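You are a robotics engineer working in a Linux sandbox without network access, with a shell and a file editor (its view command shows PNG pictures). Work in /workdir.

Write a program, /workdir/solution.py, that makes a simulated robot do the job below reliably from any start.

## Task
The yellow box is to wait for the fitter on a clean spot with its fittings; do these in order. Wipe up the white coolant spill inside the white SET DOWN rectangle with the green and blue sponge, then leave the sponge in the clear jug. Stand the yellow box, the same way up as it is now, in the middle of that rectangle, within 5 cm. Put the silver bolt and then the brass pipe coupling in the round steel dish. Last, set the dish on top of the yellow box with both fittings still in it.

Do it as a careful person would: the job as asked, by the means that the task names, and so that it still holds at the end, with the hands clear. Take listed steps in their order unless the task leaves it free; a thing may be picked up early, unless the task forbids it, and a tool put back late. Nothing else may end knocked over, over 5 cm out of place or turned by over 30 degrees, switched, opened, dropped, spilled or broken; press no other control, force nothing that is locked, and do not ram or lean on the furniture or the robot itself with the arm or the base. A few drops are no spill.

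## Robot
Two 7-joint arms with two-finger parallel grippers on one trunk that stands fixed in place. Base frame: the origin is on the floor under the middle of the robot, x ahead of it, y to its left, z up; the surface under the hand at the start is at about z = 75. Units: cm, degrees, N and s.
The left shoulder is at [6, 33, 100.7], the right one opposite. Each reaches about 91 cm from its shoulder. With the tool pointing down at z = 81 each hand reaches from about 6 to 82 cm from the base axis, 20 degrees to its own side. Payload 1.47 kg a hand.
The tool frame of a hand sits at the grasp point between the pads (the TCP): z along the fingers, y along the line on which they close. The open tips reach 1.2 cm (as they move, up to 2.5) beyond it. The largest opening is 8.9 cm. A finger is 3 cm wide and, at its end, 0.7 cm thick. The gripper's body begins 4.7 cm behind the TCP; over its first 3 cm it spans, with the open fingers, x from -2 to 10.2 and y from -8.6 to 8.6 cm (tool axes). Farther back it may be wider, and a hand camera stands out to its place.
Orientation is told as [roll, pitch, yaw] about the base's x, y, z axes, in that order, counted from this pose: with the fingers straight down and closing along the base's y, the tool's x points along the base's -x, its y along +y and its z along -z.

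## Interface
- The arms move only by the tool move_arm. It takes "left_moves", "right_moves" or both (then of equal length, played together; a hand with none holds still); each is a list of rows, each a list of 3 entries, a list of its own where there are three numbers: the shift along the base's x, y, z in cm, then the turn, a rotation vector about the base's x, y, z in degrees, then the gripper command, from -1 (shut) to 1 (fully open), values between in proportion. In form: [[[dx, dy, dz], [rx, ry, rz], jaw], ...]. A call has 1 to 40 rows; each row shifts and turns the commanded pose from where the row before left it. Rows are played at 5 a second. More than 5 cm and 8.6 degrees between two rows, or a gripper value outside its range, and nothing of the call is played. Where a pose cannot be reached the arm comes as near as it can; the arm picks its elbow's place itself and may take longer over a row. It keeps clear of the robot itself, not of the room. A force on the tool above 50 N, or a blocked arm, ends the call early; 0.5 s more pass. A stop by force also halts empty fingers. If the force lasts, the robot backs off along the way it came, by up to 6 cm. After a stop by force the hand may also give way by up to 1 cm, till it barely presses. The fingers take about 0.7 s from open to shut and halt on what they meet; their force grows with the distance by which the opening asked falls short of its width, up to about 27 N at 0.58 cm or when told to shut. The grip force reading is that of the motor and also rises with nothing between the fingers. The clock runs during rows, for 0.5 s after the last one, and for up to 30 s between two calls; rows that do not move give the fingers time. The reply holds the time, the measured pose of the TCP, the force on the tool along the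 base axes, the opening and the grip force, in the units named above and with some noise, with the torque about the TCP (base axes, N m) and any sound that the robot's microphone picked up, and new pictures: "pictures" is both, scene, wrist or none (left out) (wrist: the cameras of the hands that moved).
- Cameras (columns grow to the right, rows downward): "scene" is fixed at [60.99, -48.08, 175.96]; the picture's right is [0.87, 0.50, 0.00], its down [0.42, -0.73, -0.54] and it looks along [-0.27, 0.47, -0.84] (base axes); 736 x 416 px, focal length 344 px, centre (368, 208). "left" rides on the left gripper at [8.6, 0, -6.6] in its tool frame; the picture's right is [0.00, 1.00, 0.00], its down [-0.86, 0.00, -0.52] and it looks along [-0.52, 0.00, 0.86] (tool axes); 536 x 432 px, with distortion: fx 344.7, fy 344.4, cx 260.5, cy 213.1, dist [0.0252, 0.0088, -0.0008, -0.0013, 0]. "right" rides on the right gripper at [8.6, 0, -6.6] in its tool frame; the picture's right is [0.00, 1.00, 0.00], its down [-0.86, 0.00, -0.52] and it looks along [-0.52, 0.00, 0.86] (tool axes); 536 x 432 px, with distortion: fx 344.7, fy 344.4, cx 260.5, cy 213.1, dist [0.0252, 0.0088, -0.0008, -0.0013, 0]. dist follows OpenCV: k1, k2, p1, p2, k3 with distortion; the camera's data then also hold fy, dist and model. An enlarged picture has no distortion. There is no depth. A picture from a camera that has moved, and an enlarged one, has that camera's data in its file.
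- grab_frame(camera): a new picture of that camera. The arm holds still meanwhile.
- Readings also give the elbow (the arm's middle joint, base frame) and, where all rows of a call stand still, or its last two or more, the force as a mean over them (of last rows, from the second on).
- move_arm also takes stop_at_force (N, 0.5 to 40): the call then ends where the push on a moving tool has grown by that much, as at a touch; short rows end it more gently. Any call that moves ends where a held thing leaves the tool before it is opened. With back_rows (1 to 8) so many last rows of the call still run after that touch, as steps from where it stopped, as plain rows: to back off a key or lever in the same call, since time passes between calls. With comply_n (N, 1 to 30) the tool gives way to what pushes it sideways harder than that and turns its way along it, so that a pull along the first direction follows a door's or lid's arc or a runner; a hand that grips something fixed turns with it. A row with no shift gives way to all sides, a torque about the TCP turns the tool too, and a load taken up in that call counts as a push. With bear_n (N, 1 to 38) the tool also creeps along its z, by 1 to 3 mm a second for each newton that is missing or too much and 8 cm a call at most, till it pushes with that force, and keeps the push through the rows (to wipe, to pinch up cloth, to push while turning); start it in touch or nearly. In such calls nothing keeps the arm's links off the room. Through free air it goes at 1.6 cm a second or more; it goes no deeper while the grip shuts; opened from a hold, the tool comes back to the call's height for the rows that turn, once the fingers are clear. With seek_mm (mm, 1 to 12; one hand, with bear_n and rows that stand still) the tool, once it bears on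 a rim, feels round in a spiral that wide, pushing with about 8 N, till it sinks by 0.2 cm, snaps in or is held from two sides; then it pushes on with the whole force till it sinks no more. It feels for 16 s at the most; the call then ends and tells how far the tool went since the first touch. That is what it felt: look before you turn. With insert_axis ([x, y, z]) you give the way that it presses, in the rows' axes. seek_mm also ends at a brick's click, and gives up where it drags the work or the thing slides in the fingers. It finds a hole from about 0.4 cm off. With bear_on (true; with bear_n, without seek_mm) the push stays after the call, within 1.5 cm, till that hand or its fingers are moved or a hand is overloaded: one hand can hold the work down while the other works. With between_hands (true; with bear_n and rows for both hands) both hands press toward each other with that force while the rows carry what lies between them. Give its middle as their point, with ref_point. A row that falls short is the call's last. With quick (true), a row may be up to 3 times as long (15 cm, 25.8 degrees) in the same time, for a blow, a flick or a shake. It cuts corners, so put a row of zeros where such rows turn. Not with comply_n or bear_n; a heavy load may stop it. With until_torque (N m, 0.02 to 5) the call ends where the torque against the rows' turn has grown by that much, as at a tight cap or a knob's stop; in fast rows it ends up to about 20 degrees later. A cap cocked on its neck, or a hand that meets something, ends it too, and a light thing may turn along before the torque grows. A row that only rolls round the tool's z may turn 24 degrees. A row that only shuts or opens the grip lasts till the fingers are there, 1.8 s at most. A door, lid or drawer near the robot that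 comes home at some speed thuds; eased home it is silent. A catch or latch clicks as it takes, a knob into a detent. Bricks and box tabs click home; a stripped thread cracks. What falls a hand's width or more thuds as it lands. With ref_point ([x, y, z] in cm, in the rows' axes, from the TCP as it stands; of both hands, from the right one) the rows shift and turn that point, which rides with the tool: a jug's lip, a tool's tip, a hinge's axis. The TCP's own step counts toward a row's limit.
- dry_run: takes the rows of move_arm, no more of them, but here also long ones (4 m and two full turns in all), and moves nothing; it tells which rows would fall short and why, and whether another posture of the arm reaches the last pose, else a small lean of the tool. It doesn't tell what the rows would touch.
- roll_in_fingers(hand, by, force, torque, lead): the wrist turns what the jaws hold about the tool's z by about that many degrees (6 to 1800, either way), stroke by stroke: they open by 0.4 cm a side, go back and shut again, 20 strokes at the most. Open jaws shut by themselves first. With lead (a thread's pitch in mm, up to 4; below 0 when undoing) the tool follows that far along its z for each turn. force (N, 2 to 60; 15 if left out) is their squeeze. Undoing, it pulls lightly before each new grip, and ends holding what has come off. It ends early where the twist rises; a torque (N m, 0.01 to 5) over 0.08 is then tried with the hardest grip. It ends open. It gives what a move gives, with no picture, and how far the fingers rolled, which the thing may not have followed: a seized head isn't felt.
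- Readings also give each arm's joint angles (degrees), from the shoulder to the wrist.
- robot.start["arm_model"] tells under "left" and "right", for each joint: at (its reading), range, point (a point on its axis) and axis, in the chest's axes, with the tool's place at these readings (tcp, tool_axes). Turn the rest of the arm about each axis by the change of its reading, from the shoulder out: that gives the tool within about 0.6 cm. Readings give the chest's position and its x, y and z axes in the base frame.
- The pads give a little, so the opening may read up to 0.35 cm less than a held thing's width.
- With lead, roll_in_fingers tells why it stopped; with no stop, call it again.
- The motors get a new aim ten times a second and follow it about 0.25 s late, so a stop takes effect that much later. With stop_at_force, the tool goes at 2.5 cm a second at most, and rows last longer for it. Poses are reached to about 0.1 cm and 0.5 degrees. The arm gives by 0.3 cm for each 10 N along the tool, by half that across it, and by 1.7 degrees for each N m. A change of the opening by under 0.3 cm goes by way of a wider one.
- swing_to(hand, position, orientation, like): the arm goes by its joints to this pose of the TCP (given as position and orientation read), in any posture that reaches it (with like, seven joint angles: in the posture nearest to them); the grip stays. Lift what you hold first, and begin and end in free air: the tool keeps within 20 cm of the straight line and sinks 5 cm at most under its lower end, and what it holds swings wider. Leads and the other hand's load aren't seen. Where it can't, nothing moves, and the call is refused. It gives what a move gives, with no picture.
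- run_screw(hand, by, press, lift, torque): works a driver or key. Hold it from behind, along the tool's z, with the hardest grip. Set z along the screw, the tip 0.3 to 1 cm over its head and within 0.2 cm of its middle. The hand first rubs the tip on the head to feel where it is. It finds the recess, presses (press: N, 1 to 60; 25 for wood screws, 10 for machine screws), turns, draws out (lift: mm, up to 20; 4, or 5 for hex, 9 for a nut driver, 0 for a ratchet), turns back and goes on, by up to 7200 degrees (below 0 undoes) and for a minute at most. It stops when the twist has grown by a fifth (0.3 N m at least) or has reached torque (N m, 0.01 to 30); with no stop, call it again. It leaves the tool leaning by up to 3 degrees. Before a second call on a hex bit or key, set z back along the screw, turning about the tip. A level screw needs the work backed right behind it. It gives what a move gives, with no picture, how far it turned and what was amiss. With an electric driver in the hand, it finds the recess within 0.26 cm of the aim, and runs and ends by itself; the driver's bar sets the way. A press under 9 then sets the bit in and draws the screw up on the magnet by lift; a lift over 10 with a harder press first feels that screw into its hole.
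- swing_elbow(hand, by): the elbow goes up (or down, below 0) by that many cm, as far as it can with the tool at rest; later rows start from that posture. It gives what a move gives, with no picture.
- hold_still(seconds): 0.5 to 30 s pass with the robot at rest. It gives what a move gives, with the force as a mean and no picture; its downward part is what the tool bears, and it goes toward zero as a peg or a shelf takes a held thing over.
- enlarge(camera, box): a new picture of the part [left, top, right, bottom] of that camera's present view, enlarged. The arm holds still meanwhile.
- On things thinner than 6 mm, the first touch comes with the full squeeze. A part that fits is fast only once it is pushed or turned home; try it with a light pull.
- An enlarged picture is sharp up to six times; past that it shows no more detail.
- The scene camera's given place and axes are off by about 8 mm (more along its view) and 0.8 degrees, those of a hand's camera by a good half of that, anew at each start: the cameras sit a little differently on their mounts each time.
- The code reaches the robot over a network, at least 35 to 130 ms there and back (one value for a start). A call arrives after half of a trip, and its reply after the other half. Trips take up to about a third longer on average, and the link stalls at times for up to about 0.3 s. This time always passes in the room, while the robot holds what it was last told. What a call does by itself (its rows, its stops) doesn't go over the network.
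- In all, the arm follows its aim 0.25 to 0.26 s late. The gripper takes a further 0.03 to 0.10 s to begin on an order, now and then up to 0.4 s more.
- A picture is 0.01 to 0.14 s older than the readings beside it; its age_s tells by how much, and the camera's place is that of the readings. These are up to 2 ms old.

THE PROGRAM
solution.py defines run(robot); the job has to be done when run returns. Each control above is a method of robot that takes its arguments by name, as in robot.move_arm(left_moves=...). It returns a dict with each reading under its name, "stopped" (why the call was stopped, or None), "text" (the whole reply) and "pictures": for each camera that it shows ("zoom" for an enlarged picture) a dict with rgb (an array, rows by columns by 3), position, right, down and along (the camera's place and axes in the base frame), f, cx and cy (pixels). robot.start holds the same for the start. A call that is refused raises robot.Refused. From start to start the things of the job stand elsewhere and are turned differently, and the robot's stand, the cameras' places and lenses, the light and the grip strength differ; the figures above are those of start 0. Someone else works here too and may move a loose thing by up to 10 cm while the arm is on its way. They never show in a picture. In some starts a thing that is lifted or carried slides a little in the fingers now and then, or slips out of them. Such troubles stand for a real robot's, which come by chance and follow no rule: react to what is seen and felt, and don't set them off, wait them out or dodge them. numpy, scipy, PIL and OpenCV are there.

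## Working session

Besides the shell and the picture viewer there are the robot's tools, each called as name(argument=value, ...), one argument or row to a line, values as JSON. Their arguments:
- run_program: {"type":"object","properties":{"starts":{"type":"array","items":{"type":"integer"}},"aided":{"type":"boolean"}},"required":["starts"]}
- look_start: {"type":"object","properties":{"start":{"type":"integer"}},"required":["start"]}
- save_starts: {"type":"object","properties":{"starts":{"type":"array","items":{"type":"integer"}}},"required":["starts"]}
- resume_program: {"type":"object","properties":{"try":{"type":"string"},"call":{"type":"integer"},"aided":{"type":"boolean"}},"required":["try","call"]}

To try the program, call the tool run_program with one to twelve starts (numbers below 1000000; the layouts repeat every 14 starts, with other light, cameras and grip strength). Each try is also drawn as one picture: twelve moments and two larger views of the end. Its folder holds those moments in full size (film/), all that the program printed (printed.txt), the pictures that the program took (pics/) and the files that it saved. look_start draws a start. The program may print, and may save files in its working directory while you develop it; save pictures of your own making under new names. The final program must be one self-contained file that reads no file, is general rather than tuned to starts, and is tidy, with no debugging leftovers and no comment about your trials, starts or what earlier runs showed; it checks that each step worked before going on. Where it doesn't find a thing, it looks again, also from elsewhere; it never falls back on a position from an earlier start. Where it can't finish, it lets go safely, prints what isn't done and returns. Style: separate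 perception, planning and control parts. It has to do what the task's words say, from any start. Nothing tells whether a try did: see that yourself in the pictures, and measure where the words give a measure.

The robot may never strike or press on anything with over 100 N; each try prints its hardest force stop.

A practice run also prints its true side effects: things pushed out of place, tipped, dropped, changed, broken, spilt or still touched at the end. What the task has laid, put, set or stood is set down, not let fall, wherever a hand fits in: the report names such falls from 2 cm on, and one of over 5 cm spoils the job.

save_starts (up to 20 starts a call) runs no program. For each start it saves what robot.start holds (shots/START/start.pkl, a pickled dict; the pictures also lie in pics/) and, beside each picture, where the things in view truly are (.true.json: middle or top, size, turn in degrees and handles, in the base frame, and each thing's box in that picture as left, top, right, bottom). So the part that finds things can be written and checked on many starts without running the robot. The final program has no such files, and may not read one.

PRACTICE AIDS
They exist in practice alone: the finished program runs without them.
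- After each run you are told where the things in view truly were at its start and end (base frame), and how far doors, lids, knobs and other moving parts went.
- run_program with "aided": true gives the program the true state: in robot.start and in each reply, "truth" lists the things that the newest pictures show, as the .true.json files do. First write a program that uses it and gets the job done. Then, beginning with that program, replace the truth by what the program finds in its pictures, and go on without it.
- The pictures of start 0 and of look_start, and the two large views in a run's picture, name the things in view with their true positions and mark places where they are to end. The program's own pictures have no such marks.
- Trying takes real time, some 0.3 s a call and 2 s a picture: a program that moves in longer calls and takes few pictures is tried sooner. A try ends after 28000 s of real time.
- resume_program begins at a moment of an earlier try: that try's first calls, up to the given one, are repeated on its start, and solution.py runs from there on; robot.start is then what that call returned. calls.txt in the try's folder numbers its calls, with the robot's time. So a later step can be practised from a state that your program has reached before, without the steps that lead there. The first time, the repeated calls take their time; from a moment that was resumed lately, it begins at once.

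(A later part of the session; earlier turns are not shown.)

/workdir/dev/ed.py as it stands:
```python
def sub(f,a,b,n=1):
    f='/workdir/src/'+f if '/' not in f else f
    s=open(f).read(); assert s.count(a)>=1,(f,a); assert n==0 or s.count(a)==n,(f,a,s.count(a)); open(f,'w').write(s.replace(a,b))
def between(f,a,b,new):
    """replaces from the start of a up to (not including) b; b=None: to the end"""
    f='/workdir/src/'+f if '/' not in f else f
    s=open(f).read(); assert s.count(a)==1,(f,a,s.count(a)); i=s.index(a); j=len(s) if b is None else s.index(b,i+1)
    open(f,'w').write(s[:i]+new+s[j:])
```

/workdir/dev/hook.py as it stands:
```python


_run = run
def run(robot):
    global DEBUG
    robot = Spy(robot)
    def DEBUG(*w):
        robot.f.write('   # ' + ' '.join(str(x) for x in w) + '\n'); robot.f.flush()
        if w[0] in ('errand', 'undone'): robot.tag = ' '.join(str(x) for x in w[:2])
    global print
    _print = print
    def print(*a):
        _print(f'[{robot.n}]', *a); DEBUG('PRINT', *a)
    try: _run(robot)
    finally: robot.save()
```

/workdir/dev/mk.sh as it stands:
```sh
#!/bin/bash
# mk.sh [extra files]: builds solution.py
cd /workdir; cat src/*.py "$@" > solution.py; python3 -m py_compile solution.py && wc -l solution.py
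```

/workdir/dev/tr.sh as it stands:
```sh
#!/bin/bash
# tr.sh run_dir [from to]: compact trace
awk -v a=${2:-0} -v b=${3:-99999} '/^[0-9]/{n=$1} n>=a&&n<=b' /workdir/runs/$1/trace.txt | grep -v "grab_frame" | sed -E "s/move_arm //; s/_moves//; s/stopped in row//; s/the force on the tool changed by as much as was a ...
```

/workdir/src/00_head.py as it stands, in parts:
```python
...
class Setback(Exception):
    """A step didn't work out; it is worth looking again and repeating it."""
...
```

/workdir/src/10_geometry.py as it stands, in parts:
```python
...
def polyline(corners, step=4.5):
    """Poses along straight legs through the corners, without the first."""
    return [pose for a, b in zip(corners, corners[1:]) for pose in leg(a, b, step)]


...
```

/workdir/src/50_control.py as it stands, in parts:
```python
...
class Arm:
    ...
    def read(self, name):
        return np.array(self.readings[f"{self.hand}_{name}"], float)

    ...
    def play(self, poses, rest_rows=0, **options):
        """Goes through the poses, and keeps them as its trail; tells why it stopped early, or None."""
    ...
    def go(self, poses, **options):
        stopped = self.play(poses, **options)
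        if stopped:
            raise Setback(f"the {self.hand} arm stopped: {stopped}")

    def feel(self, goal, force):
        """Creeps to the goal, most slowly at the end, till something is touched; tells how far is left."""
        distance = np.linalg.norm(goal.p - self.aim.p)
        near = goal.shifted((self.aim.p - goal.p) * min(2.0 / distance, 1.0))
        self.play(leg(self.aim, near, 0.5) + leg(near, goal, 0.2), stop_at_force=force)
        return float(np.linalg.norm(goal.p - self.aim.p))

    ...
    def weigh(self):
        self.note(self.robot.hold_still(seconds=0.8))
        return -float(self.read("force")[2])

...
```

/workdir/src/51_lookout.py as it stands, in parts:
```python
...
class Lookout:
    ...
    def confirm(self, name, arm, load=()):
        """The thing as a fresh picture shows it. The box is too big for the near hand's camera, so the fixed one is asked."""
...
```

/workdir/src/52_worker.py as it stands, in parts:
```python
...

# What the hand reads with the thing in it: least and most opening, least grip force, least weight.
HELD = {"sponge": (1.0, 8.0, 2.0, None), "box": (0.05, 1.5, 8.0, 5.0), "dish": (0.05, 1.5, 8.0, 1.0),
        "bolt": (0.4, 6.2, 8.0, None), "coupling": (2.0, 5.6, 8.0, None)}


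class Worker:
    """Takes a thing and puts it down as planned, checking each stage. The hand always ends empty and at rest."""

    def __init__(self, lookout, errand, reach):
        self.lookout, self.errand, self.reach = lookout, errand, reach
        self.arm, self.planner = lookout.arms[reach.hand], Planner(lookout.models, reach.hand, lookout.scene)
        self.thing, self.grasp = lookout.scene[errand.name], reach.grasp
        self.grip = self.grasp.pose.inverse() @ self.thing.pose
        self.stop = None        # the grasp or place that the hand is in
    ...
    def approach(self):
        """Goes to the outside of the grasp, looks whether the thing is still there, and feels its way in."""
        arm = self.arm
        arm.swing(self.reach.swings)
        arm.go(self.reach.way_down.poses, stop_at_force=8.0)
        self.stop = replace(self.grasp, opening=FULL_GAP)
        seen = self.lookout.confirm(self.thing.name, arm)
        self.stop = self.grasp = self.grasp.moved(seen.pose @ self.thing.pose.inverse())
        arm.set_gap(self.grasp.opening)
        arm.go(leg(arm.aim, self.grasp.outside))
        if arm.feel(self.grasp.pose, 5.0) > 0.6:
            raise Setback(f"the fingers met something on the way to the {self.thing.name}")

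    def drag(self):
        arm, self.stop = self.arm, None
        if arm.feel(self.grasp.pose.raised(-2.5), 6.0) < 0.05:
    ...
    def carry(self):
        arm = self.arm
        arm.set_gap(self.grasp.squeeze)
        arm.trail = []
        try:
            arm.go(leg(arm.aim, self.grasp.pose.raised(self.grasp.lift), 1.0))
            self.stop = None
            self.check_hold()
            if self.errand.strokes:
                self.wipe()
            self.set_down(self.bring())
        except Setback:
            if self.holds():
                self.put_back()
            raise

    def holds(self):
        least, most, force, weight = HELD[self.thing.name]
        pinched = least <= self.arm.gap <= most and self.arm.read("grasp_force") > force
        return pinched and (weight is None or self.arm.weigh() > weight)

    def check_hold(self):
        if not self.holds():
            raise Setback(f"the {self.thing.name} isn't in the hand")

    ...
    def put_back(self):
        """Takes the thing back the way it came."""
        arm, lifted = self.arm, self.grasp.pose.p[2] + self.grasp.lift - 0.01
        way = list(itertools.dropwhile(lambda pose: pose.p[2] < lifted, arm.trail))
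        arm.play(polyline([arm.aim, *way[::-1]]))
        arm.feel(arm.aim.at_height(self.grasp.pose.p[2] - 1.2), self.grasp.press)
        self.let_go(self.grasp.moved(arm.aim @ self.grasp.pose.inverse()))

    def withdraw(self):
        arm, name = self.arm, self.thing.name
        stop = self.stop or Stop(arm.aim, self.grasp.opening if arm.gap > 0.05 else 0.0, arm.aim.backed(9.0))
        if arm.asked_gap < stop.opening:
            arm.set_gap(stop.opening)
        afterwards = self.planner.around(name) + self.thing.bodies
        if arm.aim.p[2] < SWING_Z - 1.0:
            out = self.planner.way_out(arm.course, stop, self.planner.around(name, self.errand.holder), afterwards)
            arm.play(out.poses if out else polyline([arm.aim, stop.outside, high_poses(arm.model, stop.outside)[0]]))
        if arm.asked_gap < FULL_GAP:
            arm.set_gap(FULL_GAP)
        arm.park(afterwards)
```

```bash
cd /workdir && cat src/23_scene.py src/22_things.py
```

```text
# ======================================================================================================
# Perception: the whole scene
# ======================================================================================================

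SURE = {"box": 0.55, "sponge": 0.6, "dish": 0.33, "jug": 0.25, "coupling": 0.3, "bolt": 0.42}   # least match, in search order
SPONGE_SIZES = tuple(tuple(SIZE["sponge"][i] for i in order) for order in ((0, 1, 2), (0, 2, 1), (1, 2, 0)))
HOLDERS = {"sponge": "jug", "bolt": "dish", "coupling": "dish", "dish": "box"}


@dataclass(frozen=True, eq=False)
class Thing:
    """A thing as it lies; stowed tells that it is in or on its holder."""
    name: str
    pose: Pose
    size: tuple
    stowed: bool = False

    @property
    def bodies(self):
        if self.name not in RINGS:
            return [Block(self.pose, *standing(self.size))]
        parts = (JUG_HANDLE, JUG_SPOUT) if self.name == "jug" else ()
        return [Drum(self.pose.p, self.size[0] / 2, self.size[2]), *(Block(self.pose, *part) for part in parts)]


@dataclass(frozen=True, eq=False)
class Scene:
    area: Pose
    things: dict

    def __getitem__(self, name):
        if name not in self.things:
            raise Setback(f"the {name} isn't to be seen")
        return self.things[name]

    def with_thing(self, thing):
        return replace(self, things={**self.things, thing.name: thing})

    @property
    def equipment(self):
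        return [Block(self.area, *corners) for corners in EQUIPMENT.values()]

    def bodies(self, *but):
        """The bodies of the things, but for those named."""
        return [body for name, thing in self.things.items() if name not in but for body in thing.bodies]

    def contents(self, holder):
        return [name for name, thing in self.things.items() if thing.stowed and HOLDERS[name] == holder]

    def on_worktop(self, points, margin):
        """Whether the points lie over the part of the bench that has no equipment."""
        local = self.area.to_local(points)[..., :2]
        within = np.all((local > np.add(WORKTOP[0], margin)) & (local < np.subtract(WORKTOP[1], margin)), axis=-1)
        return within & (Block(self.area, *EQUIPMENT["control box"]).distance(points) > margin + 2.0)

    def worktop_chart(self):
        low, high = np.array(WORKTOP)
        return Chart(self.area @ Pose.upright((*(low + high) / 2, 0.0)), tuple(high - low), 0.2)

    def hiding(self, views, *but):
        """The views, blind to the things, but for those named."""
        return [view.without([body.hull(0.6) for body in self.bodies(*but)]) for view in views]


def find_on_bench(name, views, scene, chart, near=None):
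    """The best match for a thing that stands on the bench within the chart, as (match, thing)."""
    if name in ("box", "sponge"):
        views = views if name == "box" else [view.without(scene.things["box"].bodies[0].hull(0.3)[None]) if "box" in scene.things
                                             else view for view in views]
        sizes = [near.size] if near else SPONGE_SIZES if name == "sponge" else [SIZE[name]]
        fits = [(*find_cuboid(name, views, chart, size, near and near.pose), size) for size in sizes]
        pose, match, size = max(fits, key=lambda fit: fit[1] + 0.1 * (fit[2] == SIZE[name]))
        return match, Thing(name, pose, size)
    mates = [other for other, holder in HOLDERS.items() if holder == name] + [near and near.stowed and HOLDERS[name]]
    views = [view.without(area_markings(scene.area)) for view in scene.hiding(views, name, *mates)]
    if name in RINGS:
        pose, match = find_round(name, views, chart)
    else:
        pose, match = find_fitting(name, views, chart, scene.on_worktop(chart.points(), 0.4))
    return match, Thing(name, pose, SIZE[name])


def find_stowed(name, views, scene):
    """The best match for a thing in or on its holder, as (match, thing)."""
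    holder = scene.things.get(HOLDERS.get(name))
    if holder is None or name == "sponge":
        return 0.0, None
    if name == "dish":
        pose, match = find_round(name, views, Chart(holder.pose.raised(holder.size[2]), (30.0, 36.0), 0.15))
    else:
        chart = Chart(holder.pose.raised(DISH_FLOOR), (16.0, 16.0), 0.12)
        views = scene.hiding(views, name, "dish", *(["box"] if holder.stowed else []))
        pose, match = find_fitting(name, views, chart, np.linalg.norm(chart.local, axis=2) < 5.6)
    return match, Thing(name, pose, SIZE[name], True)


def share_in_jug(views, jug):
    """The share of the sponge's outline that lies within the jug's, in the worst of at least two views."""
    hull, chart, shares = jug.bodies[0].hull(), Chart(jug.pose, (40.0, 40.0), 1.0), []
    for view in views:
        outlines = [outline for _, _, outline in colour_patches("sponge", view, chart) if len(outline) > 10]
        if outlines:
            shares.append(max(np.mean(beyond_outline(view, hull, outline) < 0.3) for outline in outlines))
    shares = [share for share in shares if share > 0.1]
    return float(min(shares)) if len(shares) >= 2 else 0.0


def find_thing(name, views, scene, before):
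    """The best of the matches that are sure enough, as (match, thing). Less will do where the thing was last put."""
    last = before.things.get(name)
    found = [(*find_on_bench(name, views, scene, scene.worktop_chart()), SURE[name]),
             (*find_stowed(name, views, scene), SURE[name] * (0.6 if last and last.stowed else 1.0))]
    DEBUG(name, [(round(m, 2), t and t.pose and t.pose.p[:2].round(1).tolist()) for m, t, _ in found])
    match, thing = max([pair for *pair, least in found if pair[0] > least], key=lambda pair: pair[0], default=(0.0, None))
    if name == "jug" and last and (thing is None or level_distance(thing.pose.p, last.pose.p) < 0.5):
        return match, last
    return match, thing


def sponge_is_in(jug, views, sponge, match, last):
    """Whether the sponge is in the jug, given its best match as a thing on the bench and how it was last known."""
    DEBUG("in jug", share_in_jug(views, jug))
    if sponge and sponge.bodies[0].distance(jug.pose.p) < 3.0:
        return True
    return match < 0.8 and ((last and last.stowed) or share_in_jug(views, jug) > 0.9)


def read_scene(views, before):
    """All things that the views show for sure. A jug that hasn't moved keeps the turn that it had before."""
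    scene, matches = Scene(before.area, {}), {}
    for name in SURE:
        matches[name], thing = find_thing(name, views, scene, before)
        if thing is None:
            continue
        scene = scene.with_thing(thing)
        if name == "jug" and sponge_is_in(thing, views, scene.things.get("sponge"), matches["sponge"],
                                          before.things.get("sponge")):
            scene = scene.with_thing(Thing("sponge", thing.pose, (2.0, 2.0, SIZE["sponge"][0]), True))
    return scene


def find_again(name, views, scene):
    """The thing midway between its last place and where the views show it, if these agree; else None."""
    last = scene[name]
    span = 60.0 if name == "sponge" else last.size[0] + 10.0
    match, thing = find_on_bench(name, views, scene, Chart(last.pose, (span, span), 0.12), last)
    DEBUG("again", name, round(match, 2), thing.pose and ((thing.pose.p - last.pose.p).round(2), round(thing.pose.yaw - last.pose.yaw)))
    if match < 0.8 * SURE[name] or level_distance(thing.pose.p, last.pose.p) > 1.2:
        return None
    turned = 0.0 if name in RINGS else wrap(thing.pose.yaw - last.pose.yaw, 180.0)
    midway = Pose.upright((thing.pose.p + last.pose.p) / 2, last.pose.yaw + turned / 2)
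    return replace(last, pose=midway) if abs(turned) < 25.0 else None


# ======================================================================================================
# Perception: the things
# ======================================================================================================

def edge_field(view, chart, height):
    """How much of an edge there is at each cell, as the cosine and sine of twice its normal's angle."""
    light, seen = view.sample(view.light, chart.points(height))
    along_y, along_x = np.gradient(light, chart.cell)
    scale = seen / (along_x ** 2 + along_y ** 2 + 0.2 ** 2)
    return np.array([(along_x ** 2 - along_y ** 2) * scale, 2 * along_x * along_y * scale, seen])


def find_round(name, views, chart):
    """The pose of the jug or the dish by its circular edges, and how well these match."""
    x, y = chart.stencil(SIZE[name][0] / 2 + 1.0)
    twice = 2 * np.arctan2(y, x)
    match = weight = 0.0
    for radius, height in RINGS[name]:
        band = np.exp(-0.5 * ((np.hypot(x, y) - radius) / 0.14) ** 2)
        band /= band.sum()
        cosine, sine, seen = sum(edge_field(view, chart, height) for view in views)
        match = match + correlate(cosine, band * np.cos(twice)) + correlate(sine, band * np.sin(twice))
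        weight = weight + correlate(seen, band)
    scores = match / (np.maximum(weight, 0.8 * len(RINGS[name])) + 0.3)
    return Pose.upright(chart.peak(scores)), float(scores.max())


def turned_to_handle(jug, views):
    """The jug's pose, turned till the straight edges of its handle and spout match."""
    chart, yaws = Chart(Pose.upright(jug.p), (22.0, 22.0), 0.1), np.arange(0.0, 360.0, 2.0)
    spin, scores = np.exp(1j * np.radians(yaws))[:, None], 0.0
    for start, end, height in JUG_EDGES:
        start, end = complex(*start), complex(*end)
        cosine, sine, seen = ndimage.gaussian_filter(sum(edge_field(view, chart, height) for view in views), (0, 1, 1))
        cells = spin * np.linspace(start, end, 30) / chart.cell + len(seen) // 2 * (1 + 1j)
        edges = ((cosine + 1j * sine) / (seen + 0.5))[np.rint(cells.imag).astype(int), np.rint(cells.real).astype(int)]
        match = -(edges / (spin * (end - start) / abs(end - start)) ** 2).real.mean(axis=1)
        scores = scores + np.sqrt(np.maximum(ndimage.gaussian_filter1d(match, 0.7, mode="wrap") + 0.05, 0.0))
    return Pose.upright(jug.p, yaws[np.argmax(scores)])


def colour_mask(name, view):
    green, blue = view.tints
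    if name == "sponge":
        return green + 0.3 * blue > 0.24
    return (view.rgb[..., :2].min(axis=2) - view.rgb[..., 2] > 45) & (green - blue > 0.25)


def colour_patches(name, view, chart):
    """The patches of the thing's colour over the chart, the largest first: area, middle and pixels of true outline."""
    mask = (colour_mask(name, view) & (view.seen > 0)).astype(np.uint8)
    mask = cv2.morphologyEx(mask, cv2.MORPH_OPEN, np.ones((3, 3), np.uint8))
    inside = cv2.erode(view.seen, np.ones((7, 7), np.uint8))
    patches = []
    for contour in cv2.findContours(mask, cv2.RETR_EXTERNAL, cv2.CHAIN_APPROX_NONE)[0]:
        moments = cv2.moments(contour)
        if moments["m00"] < 200:
            continue
        middle = view.on_plane(np.array([moments["m10"], moments["m01"]]) / moments["m00"], chart.pose.p[2] + SIZE[name][2] / 2)
        if np.all(np.abs(chart.pose.to_local(middle)[:2]) < np.array(chart.size) / 2):
            outline = contour[::3, 0]
            patches.append((moments["m00"] * (view.camera.to_local(middle)[2] / view.lens[0, 0]) ** 2, middle,
                            outline[inside[outline[:, 1], outline[:, 0]] > 0].astype(float)))
    return sorted(patches, key=lambda patch: -patch[0])


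def colour_has_spread(name, before, after, body):
    """Whether the thing's colour shows near its body where an earlier view had neither it nor glare."""
    near = after.without([body.hull(12.0)]).seen < after.seen
    unknown = (before.seen == 0) | (before.rgb[..., :2].min(axis=2) > 225)
    was = cv2.dilate((colour_mask(name, before) | unknown).astype(np.uint8), np.ones((5, 5), np.uint8))
    fresh = (colour_mask(name, after) & near & (was == 0)).astype(np.uint8)
    DEBUG("spread", fresh.sum(), cv2.morphologyEx(fresh, cv2.MORPH_OPEN, np.ones((3, 3), np.uint8)).sum())
    return cv2.morphologyEx(fresh, cv2.MORPH_OPEN, np.ones((3, 3), np.uint8)).sum() > 80


def beyond_outline(view, body, pixels):
    """How far, in cm at the body's distance, the pixels lie outside the outline of a convex body."""
    hull = view.project(body)
    hull = hull[cv2.convexHull(hull.astype(np.float32), returnPoints=False).ravel()]
    normals = (np.roll(hull, -1, axis=0) - hull)[:, ::-1] * (1.0, -1.0)
    normals /= np.linalg.norm(normals, axis=1, keepdims=True)
    outside = (pixels @ normals.T - (hull * normals).sum(axis=1)).max(axis=1)
    return outside * view.camera.to_local(body.mean(axis=0))[2] / view.lens[0, 0]


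def box_parts():
    """The box as convex parts: its body, and the side walls that stand out at the open side."""
    x, y, z = np.array(SIZE["box"]) * (0.5, 0.5, 1.0)
    return [corners_between((BOX_LIP_X, -y, 0.0), (x, y, z)),
            *(corners_between((-x, side * y, 0.0), (x, side * (y - 0.2), z)) for side in (-1, 1))]


def find_cuboid(name, views, chart, size, near=None):
    """The pose of the sponge or the box by its coloured outline, and the share of that outline which fits."""
    patches = [(view, *patch) for view in views for patch in colour_patches(name, view, chart)[:1]]
    patches = [patch for patch in patches if patch[1] > 0.15 * size[0] * size[1] and len(patch[3]) > 20]
    if not patches:
        return None, 0.0
    parts = box_parts() if name == "box" else [Block(NO_CORRECTION, *standing(size)).hull(-0.1)]

    def misfit(values, guess):
        pose = Pose.upright((*values[:2], chart.pose.p[2]), values[2])
        errors = [np.min([beyond_outline(view, pose.to_world(part), outline) for part in parts], axis=0)
                  for view, _, _, outline in patches]
        return np.concatenate([(values - guess) * (0.2, 0.2, 0.02), *errors])

    def fit(guess, loss, scale):
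        return optimize.least_squares(misfit, guess, args=(np.array(guess),), loss=loss, f_scale=scale,
                                      x_scale=(1.0, 1.0, 10.0), max_nfev=30)

    middle = max(patches, key=lambda patch: patch[1])[2]
    guesses = [(*near.p[:2], near.yaw)] if near else [(*middle[:2], yaw) for yaw in (-60.0, 0.0, 60.0)]
    rough = min((fit(guess, "soft_l1", 0.3) for guess in guesses), key=lambda result: result.cost)
    exact = fit(rough.x, "cauchy", 0.15)
    return Pose.upright((*exact.x[:2], chart.pose.p[2]), wrap(exact.x[2], 180.0)), float(np.mean(np.abs(exact.fun) < 0.4))


def find_fitting(name, views, chart, allowed):
    """The pose of the bolt (a bar of sharp detail) or the coupling (of brass) on the allowed cells, and the match."""
    length, width, height = SIZE[name]
    detail = brass = weight = 0.0
    for view in views:
        points = chart.points(height / 2)
        light, seen = view.sample(view.light, points)
        seen = seen & allowed
        detail = detail + seen * np.clip(np.hypot(*np.gradient(light, chart.cell)) - 0.25, 0.0, 0.6) / 0.6
        brass = brass + seen * np.clip((-view.sample(view.tints[1], points)[0] - 0.15) / 0.2, 0.0, 1.0)
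        weight = weight + seen
    detail, brass, weight = detail / np.maximum(weight, 1), brass / np.maximum(weight, 1), np.minimum(weight, 1)
    x, y = chart.stencil(length / 2 + 2.0)
    yaws, found = np.arange(0.0, 180.0, 10.0), []
    for yaw in yaws:
        along, across = x * direction(yaw)[0] + y * direction(yaw)[1], y * direction(yaw)[0] - x * direction(yaw)[1]
        off = np.maximum(np.abs(along) - length / 2, np.abs(across) - width / 2)
        on, beside = np.clip(0.5 - off / chart.cell, 0.0, 1.0), (off > 0.5) & (off < 1.5)
        if name == "bolt":
            halves = [mean_under(on * (side * across > 0.15), detail - brass, weight, 0.6) for side in (-1, 1)]
            scores = np.minimum(*halves) - mean_under(beside, detail, weight, 0.2)
            scores -= 0.6 * mean_under(beside & (np.abs(across) < width), detail, weight, 0.2)
        else:
            scores = mean_under(on, brass, weight, 0.6) - 0.5 * mean_under(beside, brass, weight, 0.2)
            scores *= np.minimum(mean_under(on, detail, weight, 0.2) / 0.35, 1.0)
        found.append((scores.max(), chart.peak(scores)))
    best = int(np.argmax([score for score, _ in found]))
    before, score, after = (found[(best + step) % len(yaws)][0] for step in (-1, 0, 1))
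    yaw = yaws[best] + 10.0 * (after - before) / (2 * (2 * score - before - after) + 1e-9)
    return Pose.upright(found[best][1], chart.pose.yaw + yaw), float(score)
```

```bash
cd /workdir && python3 - <<'EOF'
exec(open('/workdir/dev/ed.py').read())
f='52_worker.py'
between(f,'# What the hand reads','class Worker','''# What the hand reads with the thing in it: least and most opening, least grip force, least weight.
HELD = {"sponge": (1.0, 8.0, 2.0, -np.inf), "box": (0.05, 1.5, 8.0, 5.0), "dish": (0.05, 1.5, 8.0, 1.0),
        "bolt": (0.4, 6.2, 8.0, -np.inf), "coupling": (2.0, 5.6, 8.0, -np.inf)}
SHUT_GAP = 0.05


''')
sub(f,'''            raise Setback(f"the fingers met something on the way to the {self.thing.name}")
''','''            raise Setback(f"the fingers met something on the way to the {self.thing.name}")
        if self.thing.name == "box":
            self.lookout.confirm("box", arm)
''')
between(f,'''        except Setback:
            if self.holds():''','    def check_hold','''        except Setback:
            if self.holds():
                self.put_back()
            elif self.thing.name in ("box", "dish") and arm.gap > SHUT_GAP:
                self.put_down()     # it has sagged, and would hang on a finger
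            raise

    def holds(self):
        least, most, force, weight = HELD[self.thing.name]
        return self.arm.weigh() > weight and least <= self.arm.gap <= most and self.arm.read("grasp_force") > force

''')
sub(f,'''        arm.play(polyline([arm.aim, *way[::-1]]))
        arm.feel(''','''        arm.play(polyline([arm.aim, *way[::-1]]))
        self.put_down()

    def put_down(self):
        """Lowers the thing where it is, to the height that it was taken at, and lets go."""
        arm = self.arm
        arm.feel(''')
sub(f,'if arm.gap > 0.05 else 0.0','if arm.gap > SHUT_GAP else 0.0')
EOF
dev/mk.sh dev/spy.py dev/hook.py; grep -n "def feel" -A6 src/50_control.py
```

```text
1893 solution.py
72:    def feel(self, goal, force):
73-        """Creeps to the goal, most slowly at the end, till something is touched; tells how far is left."""
74-        distance = np.linalg.norm(goal.p - self.aim.p)
75-        near = goal.shifted((self.aim.p - goal.p) * min(2.0 / distance, 1.0))
76-        self.play(leg(self.aim, near, 0.5) + leg(near, goal, 0.2), stop_at_force=force)
77-        return float(np.linalg.norm(goal.p - self.aim.p))
78-
```

run_program(
  starts=[29,31,32,33,34,35,36,37],
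  aided=true,
)

```text
start 29: the program ran to its end; ended at 507 s after 219 calls; force stops 0; side effects: none; picture: runs/013_start29/film.png
truly, at the start (base frame, cm): sponge middle [69.2, -11.1, 76.6]; measuring jug middle [36.9, 11.7, 82.2], turned -91.0 degrees; yellow box middle [62.0, -36.8, 85.8], turned 0.0 degrees; fixture table set-down area top [66.0, 12.0, 75.0], turned -180.0 degrees; bolt middle [42.9, -18.5, 75.9], turned -61.0 degrees; steel parts dish middle [37.8, -36.7, 77.1], turned 120.0 degrees; brass coupling middle [52.5, -17.3, 76.4], turned -149.0 degrees
truly, at the end (base frame, cm): sponge middle [36.8, 13.0, 80.1]; measuring jug middle [36.9, 11.7, 82.2], turned -91.0 degrees; yellow box middle [67.2, 8.9, 85.8], turned -11.0 degrees; fixture table set-down area top [66.0, 12.0, 75.0], turned -180.0 degrees; bolt middle [66.7, 5.4, 98.9], turned -21.0 degrees; steel parts dish middle [67.8, 8.3, 98.7], turned 161.0 degrees; brass coupling middle [67.9, 10.2, 99.4], turned 176.0 degrees
truly, parts that move: outer green start button slides from 0 (shut) to 4 (open) mm: -0 at the start, -0 to -0 on the way, -0 at the end; blue reset button slides from 0 (shut) to 4 (open) mm: -0 at the start, -0 to -0 on the way, -0 at the end; red emergency stop slides from 0 (shut) to 8 (open) mm: 0 at the start, 0 to 0 on the way, 0 at the end; power switch turns from 0 (shut) to 90 (open) degrees: 90 at the start, 90 to 90 on the way, 90 at the end
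[122] Setback: the box isn't in the hand.
[219] The job is done.

start 31: the program ran to its end; ended at 439 s after 191 calls; force stops 0; side effects: none; picture: runs/013_start31/film.png
truly, at the start (base frame, cm): sponge middle [50.3, 3.7, 76.6]; measuring jug middle [41.8, 24.0, 82.2], turned 132.0 degrees; yellow box middle [62.0, -32.8, 85.8], turned 0.0 degrees; fixture table set-down area top [66.0, 12.0, 75.0], turned -180.0 degrees; bolt middle [45.9, -13.3, 75.9], turned 125.0 degrees; steel parts dish middle [38.3, -28.3, 77.1], turned -116.0 degrees; brass coupling middle [35.6, 4.9, 76.4], turned 143.0 degrees
truly, at the end (base frame, cm): sponge middle [42.5, 22.7, 80.1]; measuring jug middle [41.7, 23.9, 82.2], turned 132.0 degrees; yellow box middle [65.9, 12.3, 85.8], turned 0.0 degrees; bolt middle [65.7, 8.8, 98.9], turned 166.0 degrees; steel parts dish middle [66.4, 12.0, 98.7], turned -76.0 degrees; brass coupling middle [66.7, 13.6, 99.4], turned 167.0 degrees
truly, parts that move: outer green start button slides from 0 (shut) to 4 (open) mm: -0 at the start, -0 to -0 on the way, -0 at the end; blue reset button slides from 0 (shut) to 4 (open) mm: -0 at the start, -0 to -0 on the way, -0 at the end; red emergency stop slides from 0 (shut) to 8 (open) mm: 0 at the start, 0 to 0 on the way, 0 at the end; power switch turns from 0 (shut) to 90 (open) degrees: 90 at the start, 90 to 90 on the way, 90 at the end
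[191] The job is done.

start 32: the program ran to its end; ended at 502 s after 217 calls; force stops 0; side effects: none; picture: runs/013_start32/film.png
truly, at the start (base frame, cm): sponge middle [56.8, -7.7, 76.6]; measuring jug middle [41.8, 33.4, 82.2], turned -111.0 degrees; yellow box middle [62.0, -31.6, 85.8], turned 0.0 degrees; fixture table set-down area top [66.0, 17.0, 75.0], turned 180.0 degrees; bolt middle [34.9, -3.2, 75.9], turned -116.0 degrees; steel parts dish middle [42.0, -44.1, 77.1], turned 105.0 degrees; brass coupling middle [34.0, 6.9, 76.4], turned 5.0 degrees
truly, at the end (base frame, cm): sponge middle [42.2, 34.8, 80.1]; measuring jug middle [41.8, 33.5, 82.2], turned -111.0 degrees; yellow box middle [67.7, 14.3, 85.8], turned -4.0 degrees; bolt middle [67.8, 10.5, 98.9], turned -16.0 degrees; steel parts dish middle [68.2, 13.9, 98.7], turned -154.0 degrees; brass coupling middle [67.6, 15.3, 99.3], turned 32.0 degrees
truly, parts that move: outer green start button slides from 0 (shut) to 4 (open) mm: -0 at the start, -0 to -0 on the way, -0 at the end; blue reset button slides from 0 (shut) to 4 (open) mm: -0 at the start, -0 to -0 on the way, -0 at the end; red emergency stop slides from 0 (shut) to 8 (open) mm: 0 at the start, 0 to 0 on the way, 0 at the end; power switch turns from 0 (shut) to 90 (open) degrees: 90 at the start, 90 to 90 on the way, 90 at the end
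[95] Setback: the box isn't in the hand.
[149] Setback: the right arm stopped: stopped in row 10 (right hand): the held thing left the tool; the commanded pose is now the measured one.
[217] The job is done.

start 33: the program ran to its end; ended at 503 s after 236 calls; force stops 0; side effects: sponge was laid on the spill, not wiped over it; picture: runs/013_start33/film.png
truly, at the start (base frame, cm): sponge middle [56.4, -9.0, 76.6]; measuring jug middle [31.2, 19.0, 82.2], turned -103.0 degrees; yellow box middle [57.0, -27.2, 85.8], turned 0.0 degrees; fixture table set-down area top [61.0, 22.0, 75.0], turned 180.0 degrees; bolt middle [28.5, -7.7, 75.9], turned 27.0 degrees; steel parts dish middle [31.7, -23.8, 77.1], turned 90.0 degrees; brass coupling middle [46.9, -6.1, 76.4], turned 84.0 degrees
truly, at the end (base frame, cm): sponge middle [59.4, -4.2, 76.6]; measuring jug middle [31.2, 19.0, 82.2], turned -103.0 degrees; yellow box middle [57.0, -27.2, 85.8], turned 0.0 degrees; fixture table set-down area top [61.0, 22.0, 75.0], turned 180.0 degrees; bolt middle [28.5, -7.7, 75.9], turned 27.0 degrees; steel parts dish middle [31.7, -23.8, 77.1], turned 90.0 degrees; brass coupling middle [46.9, -6.1, 76.4], turned 84.0 degrees
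truly, parts that move: outer green start button slides from 0 (shut) to 4 (open) mm: -0 at the start, -0 to -0 on the way, -0 at the end; blue reset button slides from 0 (shut) to 4 (open) mm: -0 at the start, -0 to -0 on the way, -0 at the end; red emergency stop slides from 0 (shut) to 8 (open) mm: 0 at the start, 0 to 0 on the way, 0 at the end; power switch turns from 0 (shut) to 90 (open) degrees: 90 at the start, 90 to 90 on the way, 90 at the end
[31] Setback: the sponge isn't to be seen.
[79] Setback: the sponge isn't to be seen.
[105] Setback: the sponge isn't to be seen.
[121] Setback: the sponge isn't where it was.
[147] Setback: the sponge isn't to be seen.
[173] Setback: the sponge isn't to be seen.
[199] Setback: the sponge isn't to be seen.
[225] Setback: the sponge isn't to be seen.
[236] Not done: the spill is not wiped up; the sponge is not in the jug; the box is not in the middle of the rectangle; the bolt is not in the dish; the coupling is not in the dish; the dish is not on the box.

start 34: the program ran to its end; ended at 514 s after 218 calls; force stops 0; side effects: none; picture: runs/013_start34/film.png
truly, at the start (base frame, cm): sponge middle [52.0, -6.1, 76.6]; measuring jug middle [43.0, 36.9, 82.2], turned 159.0 degrees; yellow box middle [57.0, -36.0, 85.8], turned 0.0 degrees; fixture table set-down area top [61.0, 12.0, 75.0], turned 180.0 degrees; bolt middle [42.9, -12.5, 75.9], turned -98.0 degrees; steel parts dish middle [33.1, -38.2, 77.1], turned -78.0 degrees; brass coupling middle [54.2, -15.3, 76.4], turned 16.0 degrees
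truly, at the end (base frame, cm): sponge middle [44.4, 36.4, 80.1]; measuring jug middle [43.1, 36.9, 82.2], turned 159.0 degrees; yellow box middle [61.0, 11.8, 85.8], turned 0.0 degrees; bolt middle [60.7, 8.0, 98.9], turned -19.0 degrees; steel parts dish middle [61.6, 11.3, 98.7], turned 2.0 degrees; brass coupling middle [61.9, 13.1, 99.4], turned -8.0 degrees
truly, parts that move: outer green start button slides from 0 (shut) to 4 (open) mm: -0 at the start, -0 to -0 on the way, -0 at the end; blue reset button slides from 0 (shut) to 4 (open) mm: -0 at the start, -0 to -0 on the way, -0 at the end; red emergency stop slides from 0 (shut) to 8 (open) mm: 0 at the start, 0 to 0 on the way, 0 at the end; power switch turns from 0 (shut) to 90 (open) degrees: 90 at the start, 90 to 90 on the way, 90 at the end
[218] The job is done.

start 35: the program ran to its end; ended at 513 s after 219 calls; force stops 0; side effects: none; picture: runs/013_start35/film.png
truly, at the start (base frame, cm): sponge middle [59.3, -2.5, 76.6]; measuring jug middle [30.0, 14.3, 82.2], turned -15.0 degrees; yellow box middle [52.0, -35.4, 85.8], turned 0.0 degrees; fixture table set-down area top [56.0, 12.0, 75.0], turned 180.0 degrees; bolt middle [48.1, -9.8, 75.9], turned 41.0 degrees; steel parts dish middle [32.3, -34.9, 77.1], turned -147.0 degrees; brass coupling middle [30.5, -20.1, 76.4], turned -3.0 degrees
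truly, at the end (base frame, cm): sponge middle [29.2, 15.0, 80.1]; measuring jug middle [29.9, 14.6, 82.2], turned -15.0 degrees; yellow box middle [56.1, 14.0, 85.8], turned 9.0 degrees; bolt middle [55.4, 10.7, 98.9], turned 160.0 degrees; steel parts dish middle [56.6, 13.7, 98.7], turned -28.0 degrees; brass coupling middle [58.2, 14.6, 99.4], turned 114.0 degrees
truly, parts that move: outer green start button slides from 0 (shut) to 4 (open) mm: -0 at the start, -0 to -0 on the way, -0 at the end; blue reset button slides from 0 (shut) to 4 (open) mm: -0 at the start, -0 to -0 on the way, -0 at the end; red emergency stop slides from 0 (shut) to 8 (open) mm: 0 at the start, 0 to 0 on the way, 0 at the end; power switch turns from 0 (shut) to 90 (open) degrees: 90 at the start, 90 to 90 on the way, 90 at the end
[219] The job is done.

start 36: the program ran to its end; ended at 489 s after 218 calls; force stops 0; side effects: none; picture: runs/013_start36/film.png
truly, at the start (base frame, cm): sponge middle [58.5, 27.3, 76.6]; measuring jug middle [39.2, 38.5, 82.2], turned 135.0 degrees; yellow box middle [62.0, -28.7, 85.8], turned 0.0 degrees; fixture table set-down area top [66.0, 17.0, 75.0], turned 180.0 degrees; bolt middle [58.3, -10.1, 75.9], turned 57.0 degrees; steel parts dish middle [43.5, -33.2, 77.1], turned 88.0 degrees; brass coupling middle [36.8, -11.5, 76.4], turned 117.0 degrees
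truly, at the end (base frame, cm): sponge middle [40.1, 37.1, 80.1]; measuring jug middle [39.1, 38.4, 82.2], turned 135.0 degrees; yellow box middle [66.3, 17.0, 85.8], turned 0.0 degrees; bolt middle [63.9, 18.0, 98.9], turned 59.0 degrees; steel parts dish middle [66.9, 16.4, 98.7], turned 88.0 degrees; brass coupling middle [68.5, 15.9, 99.4], turned 86.0 degrees
truly, parts that move: outer green start button slides from 0 (shut) to 4 (open) mm: -0 at the start, -0 to -0 on the way, -0 at the end; blue reset button slides from 0 (shut) to 4 (open) mm: -0 at the start, -0 to -0 on the way, -0 at the end; red emergency stop slides from 0 (shut) to 8 (open) mm: 0 at the start, 0 to 0 on the way, 0 at the end
[218] The job is done.

start 37: the program ran to its end; ended at 623 s after 268 calls; force stops 0; side effects: none; picture: runs/013_start37/film.png
truly, at the start (base frame, cm): sponge middle [63.0, -0.6, 76.6]; measuring jug middle [38.3, 31.9, 82.2], turned 155.0 degrees; yellow box middle [62.0, -32.2, 85.8], turned 0.0 degrees; fixture table set-down area top [66.0, 17.0, 75.0], turned 180.0 degrees; bolt middle [49.4, -24.3, 75.9], turned 12.0 degrees; steel parts dish middle [37.3, -40.0, 77.1], turned -1.0 degrees; brass coupling middle [52.2, -0.7, 76.4], turned 113.0 degrees
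truly, at the end (base frame, cm): sponge middle [39.3, 31.3, 80.1]; measuring jug middle [38.1, 31.8, 82.2], turned 155.0 degrees; yellow box middle [66.0, 17.0, 85.8], turned 0.0 degrees; bolt middle [69.3, 14.8, 98.9], turned -119.0 degrees; steel parts dish middle [66.9, 16.4, 98.7], turned -134.0 degrees; brass coupling middle [66.3, 18.6, 99.4], turned 26.0 degrees
truly, parts that move: outer green start button slides from 0 (shut) to 4 (open) mm: -0 at the start, -0 to -0 on the way, -0 at the end; blue reset button slides from 0 (shut) to 4 (open) mm: -0 at the start, -0 to -0 on the way, -0 at the end; red emergency stop slides from 0 (shut) to 8 (open) mm: 0 at the start, 0 to 0 on the way, 0 at the end
[174] Setback: the coupling isn't in the hand.
[229] Setback: the dish isn't in the hand.
[268] The job is done.
```

```bash
cd /workdir && W=200 dev/tr.sh 013_start33 0 125 | grep -v "swing_to"
```

```text
   # box [(0.76, [56.3, -27.8]), (0.0, None)]
   # sponge [(0.71, [56.4, -9.7]), (0.0, None)]
   # dish [(0.56, [31.4, -23.2]), (0.17, [56.2, -20.4])]
   # jug [(0.23, [29.5, 20.2]), (0.0, None)]
   # coupling [(0.55, [47.1, -6.3]), (-0.0, [23.3, -31.2])]
   # bolt [(0.69, [29.5, -7.1]), (0.18, [35.2, -27.3])]
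   # box [(0.59, [56.6, -27.8]), (0.0, None)]
   # sponge [(0.6, [56.3, -9.8]), (0.0, None)]
   # dish [(0.49, [31.7, -23.4]), (0.12, [56.2, -20.4])]
   # jug [(0.25, [50.8, -33.2]), (0.0, None)]
   # in jug 0.0
   # coupling [(0.58, [47.2, -6.5]), (0.0, [25.0, -26.5])]
   # bolt [(0.36, [29.2, -7.5]), (0.22, [26.8, -23.4])]
   # known 0.8190016103059581 622
   # spill 622
   # undone ['spill', 'sponge', 'box', 'bolt', 'coupling', 'dish']
   # PRINT Setback: the sponge isn't to be seen.
   # box [(0.62, [56.5, -27.8]), (0.0, None)]
   # sponge [(0.67, [56.4, -9.7]), (0.0, None)]
   # dish [(0.53, [31.5, -23.1]), (0.16, [57.2, -20.4])]
   # jug [(0.21, [29.4, 20.4]), (0.0, None)]
   # in jug 0.0
   # coupling [(0.54, [47.3, -6.2]), (0.01, [27.5, -27.8])]
   # bolt [(0.72, [29.5, -7.1]), (0.17, [26.2, -22.2])]
   # known 0.8099378881987578 899
   # spill 899
   # undone ['spill', 'sponge', 'box', 'bolt', 'coupling', 'dish']
   # errand spill sponge drag right [56.4 -9.  81.1] [ 32.  33.  -2.  98. -14.  58. -53.]
44 t92.7 {'right': 4, F: 8.0} r p[56.36,-6.51,90.52] o[0.0,-14.9,-89.0] F[-0.4,0.0,-0.4] gap8.88 g0.0 q[32,28,1,89,-14,72,-53]
   # again sponge 0.53 (array([0.41, 1.04, 0.  ]), -3)
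46 t94.9 {'right': 5} r p[56.36,-6.51,90.54] o[0.0,-14.9,-89.0] F[-0.8,0.8,0.5] gap2.42 g0.0 q[32,28,1,89,-14,72,-53]
47 t95.7 {'right': 1} r p[56.66,-5.95,90.64] o[0.0,-14.9,-90.0] F[0.4,-0.3,0.4] gap2.42 g0.2 q[32,30,1,86,-14,73,-52]
48 t101.4 {'right': 26, F: 5.0} r p[56.66,-8.52,81.13] o[0.0,-14.9,-90.0] F[0.4,-0.3,0.0] gap2.42 g0.0 q[30,34,1,96,-16,59,-51]
49 t103.2 {'right': 11, F: 6.0} r p[56.71,-8.44,80.52] o[0.1,-14.8,-89.9] F[-0.3,0.3,3.0] gap2.42 g0.1 q[31,34,-1,96,-14,58,-51] STOP  6: TOUCH
50 t105.0 {'right': 6} r p[59.66,-3.37,80.51] o[0.1,-14.9,-90.1] F[-1.2,-2.2,3.8] gap2.42 g0.1 q[33,44,0,79,-14,66,-50]
      TRUTH sponge [56.4, -9.0, 76.6] -> [59.3, -4.2, 76.7] yaw None tilt None
51 t107.4 {'right': 9} r p[51.84,-5.44,105.72] o[0.0,-15.0,-90.0] F[-0.5,0.5,-0.8] gap2.42 g0.2 q[35,19,2,77,-13,93,-53]
52 t109.5 {'right': 5} r p[51.87,-5.42,105.79] o[0.0,-15.0,-90.0] F[0.7,-0.2,0.4] gap8.88 g0.1 q[35,20,2,76,-13,93,-53]
   # box [(0.62, [56.6, -27.7]), (0.0, None)]
   # sponge [(0.56, [59.6, -5.0]), (0.0, None)]
   # dish [(0.53, [31.4, -23.2]), (0.16, [57.3, -20.5])]
   # jug [(0.21, [29.5, 20.4]), (0.0, None)]
   # in jug 0.0
   # coupling [(0.55, [47.2, -6.2]), (0.01, [28.8, -28.6])]
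   # bolt [(0.71, [29.5, -7.1]), (0.17, [29.1, -27.6])]
   # box [(0.58, [56.6, -27.7]), (0.0, None)]
   # sponge [(0.48, [59.7, -5.1]), (0.0, None)]
   # dish [(0.49, [31.7, -23.4]), (0.13, [58.0, -20.5])]
   # jug [(0.24, [50.8, -33.2]), (0.0, None)]
   # in jug 0.0
   # coupling [(0.59, [47.2, -6.4]), (0.0, [27.7, -26.6])]
   # bolt [(0.36, [29.5, -7.4]), (0.18, [26.7, -23.5])]
   # known 0.8169772256728779 642
   # spill 642
   # undone ['spill', 'sponge', 'box', 'bolt', 'coupling', 'dish']
   # PRINT Setback: the sponge isn't to be seen.
   # box [(0.62, [56.5, -27.7]), (0.0, None)]
   # sponge [(0.57, [59.6, -5.0]), (0.0, None)]
   # dish [(0.54, [31.4, -23.2]), (0.16, [57.3, -20.5])]
   # jug [(0.2, [29.5, 20.4]), (0.0, None)]
   # in jug 0.0
   # coupling [(0.56, [47.2, -6.2]), (0.01, [27.3, -28.0])]
   # bolt [(0.7, [29.2, -7.3]), (0.15, [28.8, -27.4])]
   # box [(0.59, [56.6, -27.8]), (0.0, None)]
   # sponge [(0.47, [59.6, -5.1]), (0.0, None)]
   # dish [(0.48, [31.6, -23.4]), (0.14, [57.9, -20.6])]
   # jug [(0.24, [50.8, -33.2]), (0.0, None)]
   # in jug 0.0
   # coupling [(0.59, [47.2, -6.4]), (0.01, [27.5, -26.7])]
   # bolt [(0.36, [29.2, -7.5]), (0.18, [26.7, -23.2])]
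   # known 0.8186335403726708 633
   # spill 633
   # undone ['spill', 'sponge', 'box', 'bolt', 'coupling', 'dish']
   # PRINT Setback: the sponge isn't to be seen.
   # box [(0.64, [56.6, -27.7]), (0.0, None)]
   # sponge [(0.62, [59.6, -5.0]), (0.0, None)]
   # dish [(0.53, [31.5, -23.2]), (0.15, [57.2, -20.5])]
   # jug [(0.2, [29.6, 20.3]), (0.0, None)]
   # in jug 0.0
   # coupling [(0.56, [47.2, -6.2]), (0.01, [27.6, -28.2])]
   # bolt [(0.69, [29.5, -7.1]), (0.15, [28.9, -27.4])]
   # known 0.8143087186565447 951
   # spill 951
   # undone ['spill', 'sponge', 'box', 'bolt', 'coupling', 'dish']
   # errand spill sponge  left [59.6 -5.  78.4] [  35.   49.   -0.   76.    0.   55. -144.]
118 t259.2 {'left': 5, F: 8.0} l p[59.47,-5.08,88.43] o[-0.2,-0.1,0.4] F[-0.6,0.2,-0.5] gap8.88 g0.1 q[36,42,-1,71,1,67,-145]
   # again sponge 0.98 (array([-1.82,  1.65,  0.  ]), 0)
120 t261.0 {'left': 5} l p[52.0,0.11,106.09] o[-0.3,-0.2,0.4] F[-0.4,0.5,0.2] gap8.88 g0.0 q[35,18,1,79,0,83,-144]
   # PRINT Setback: the sponge isn't where it was.
```

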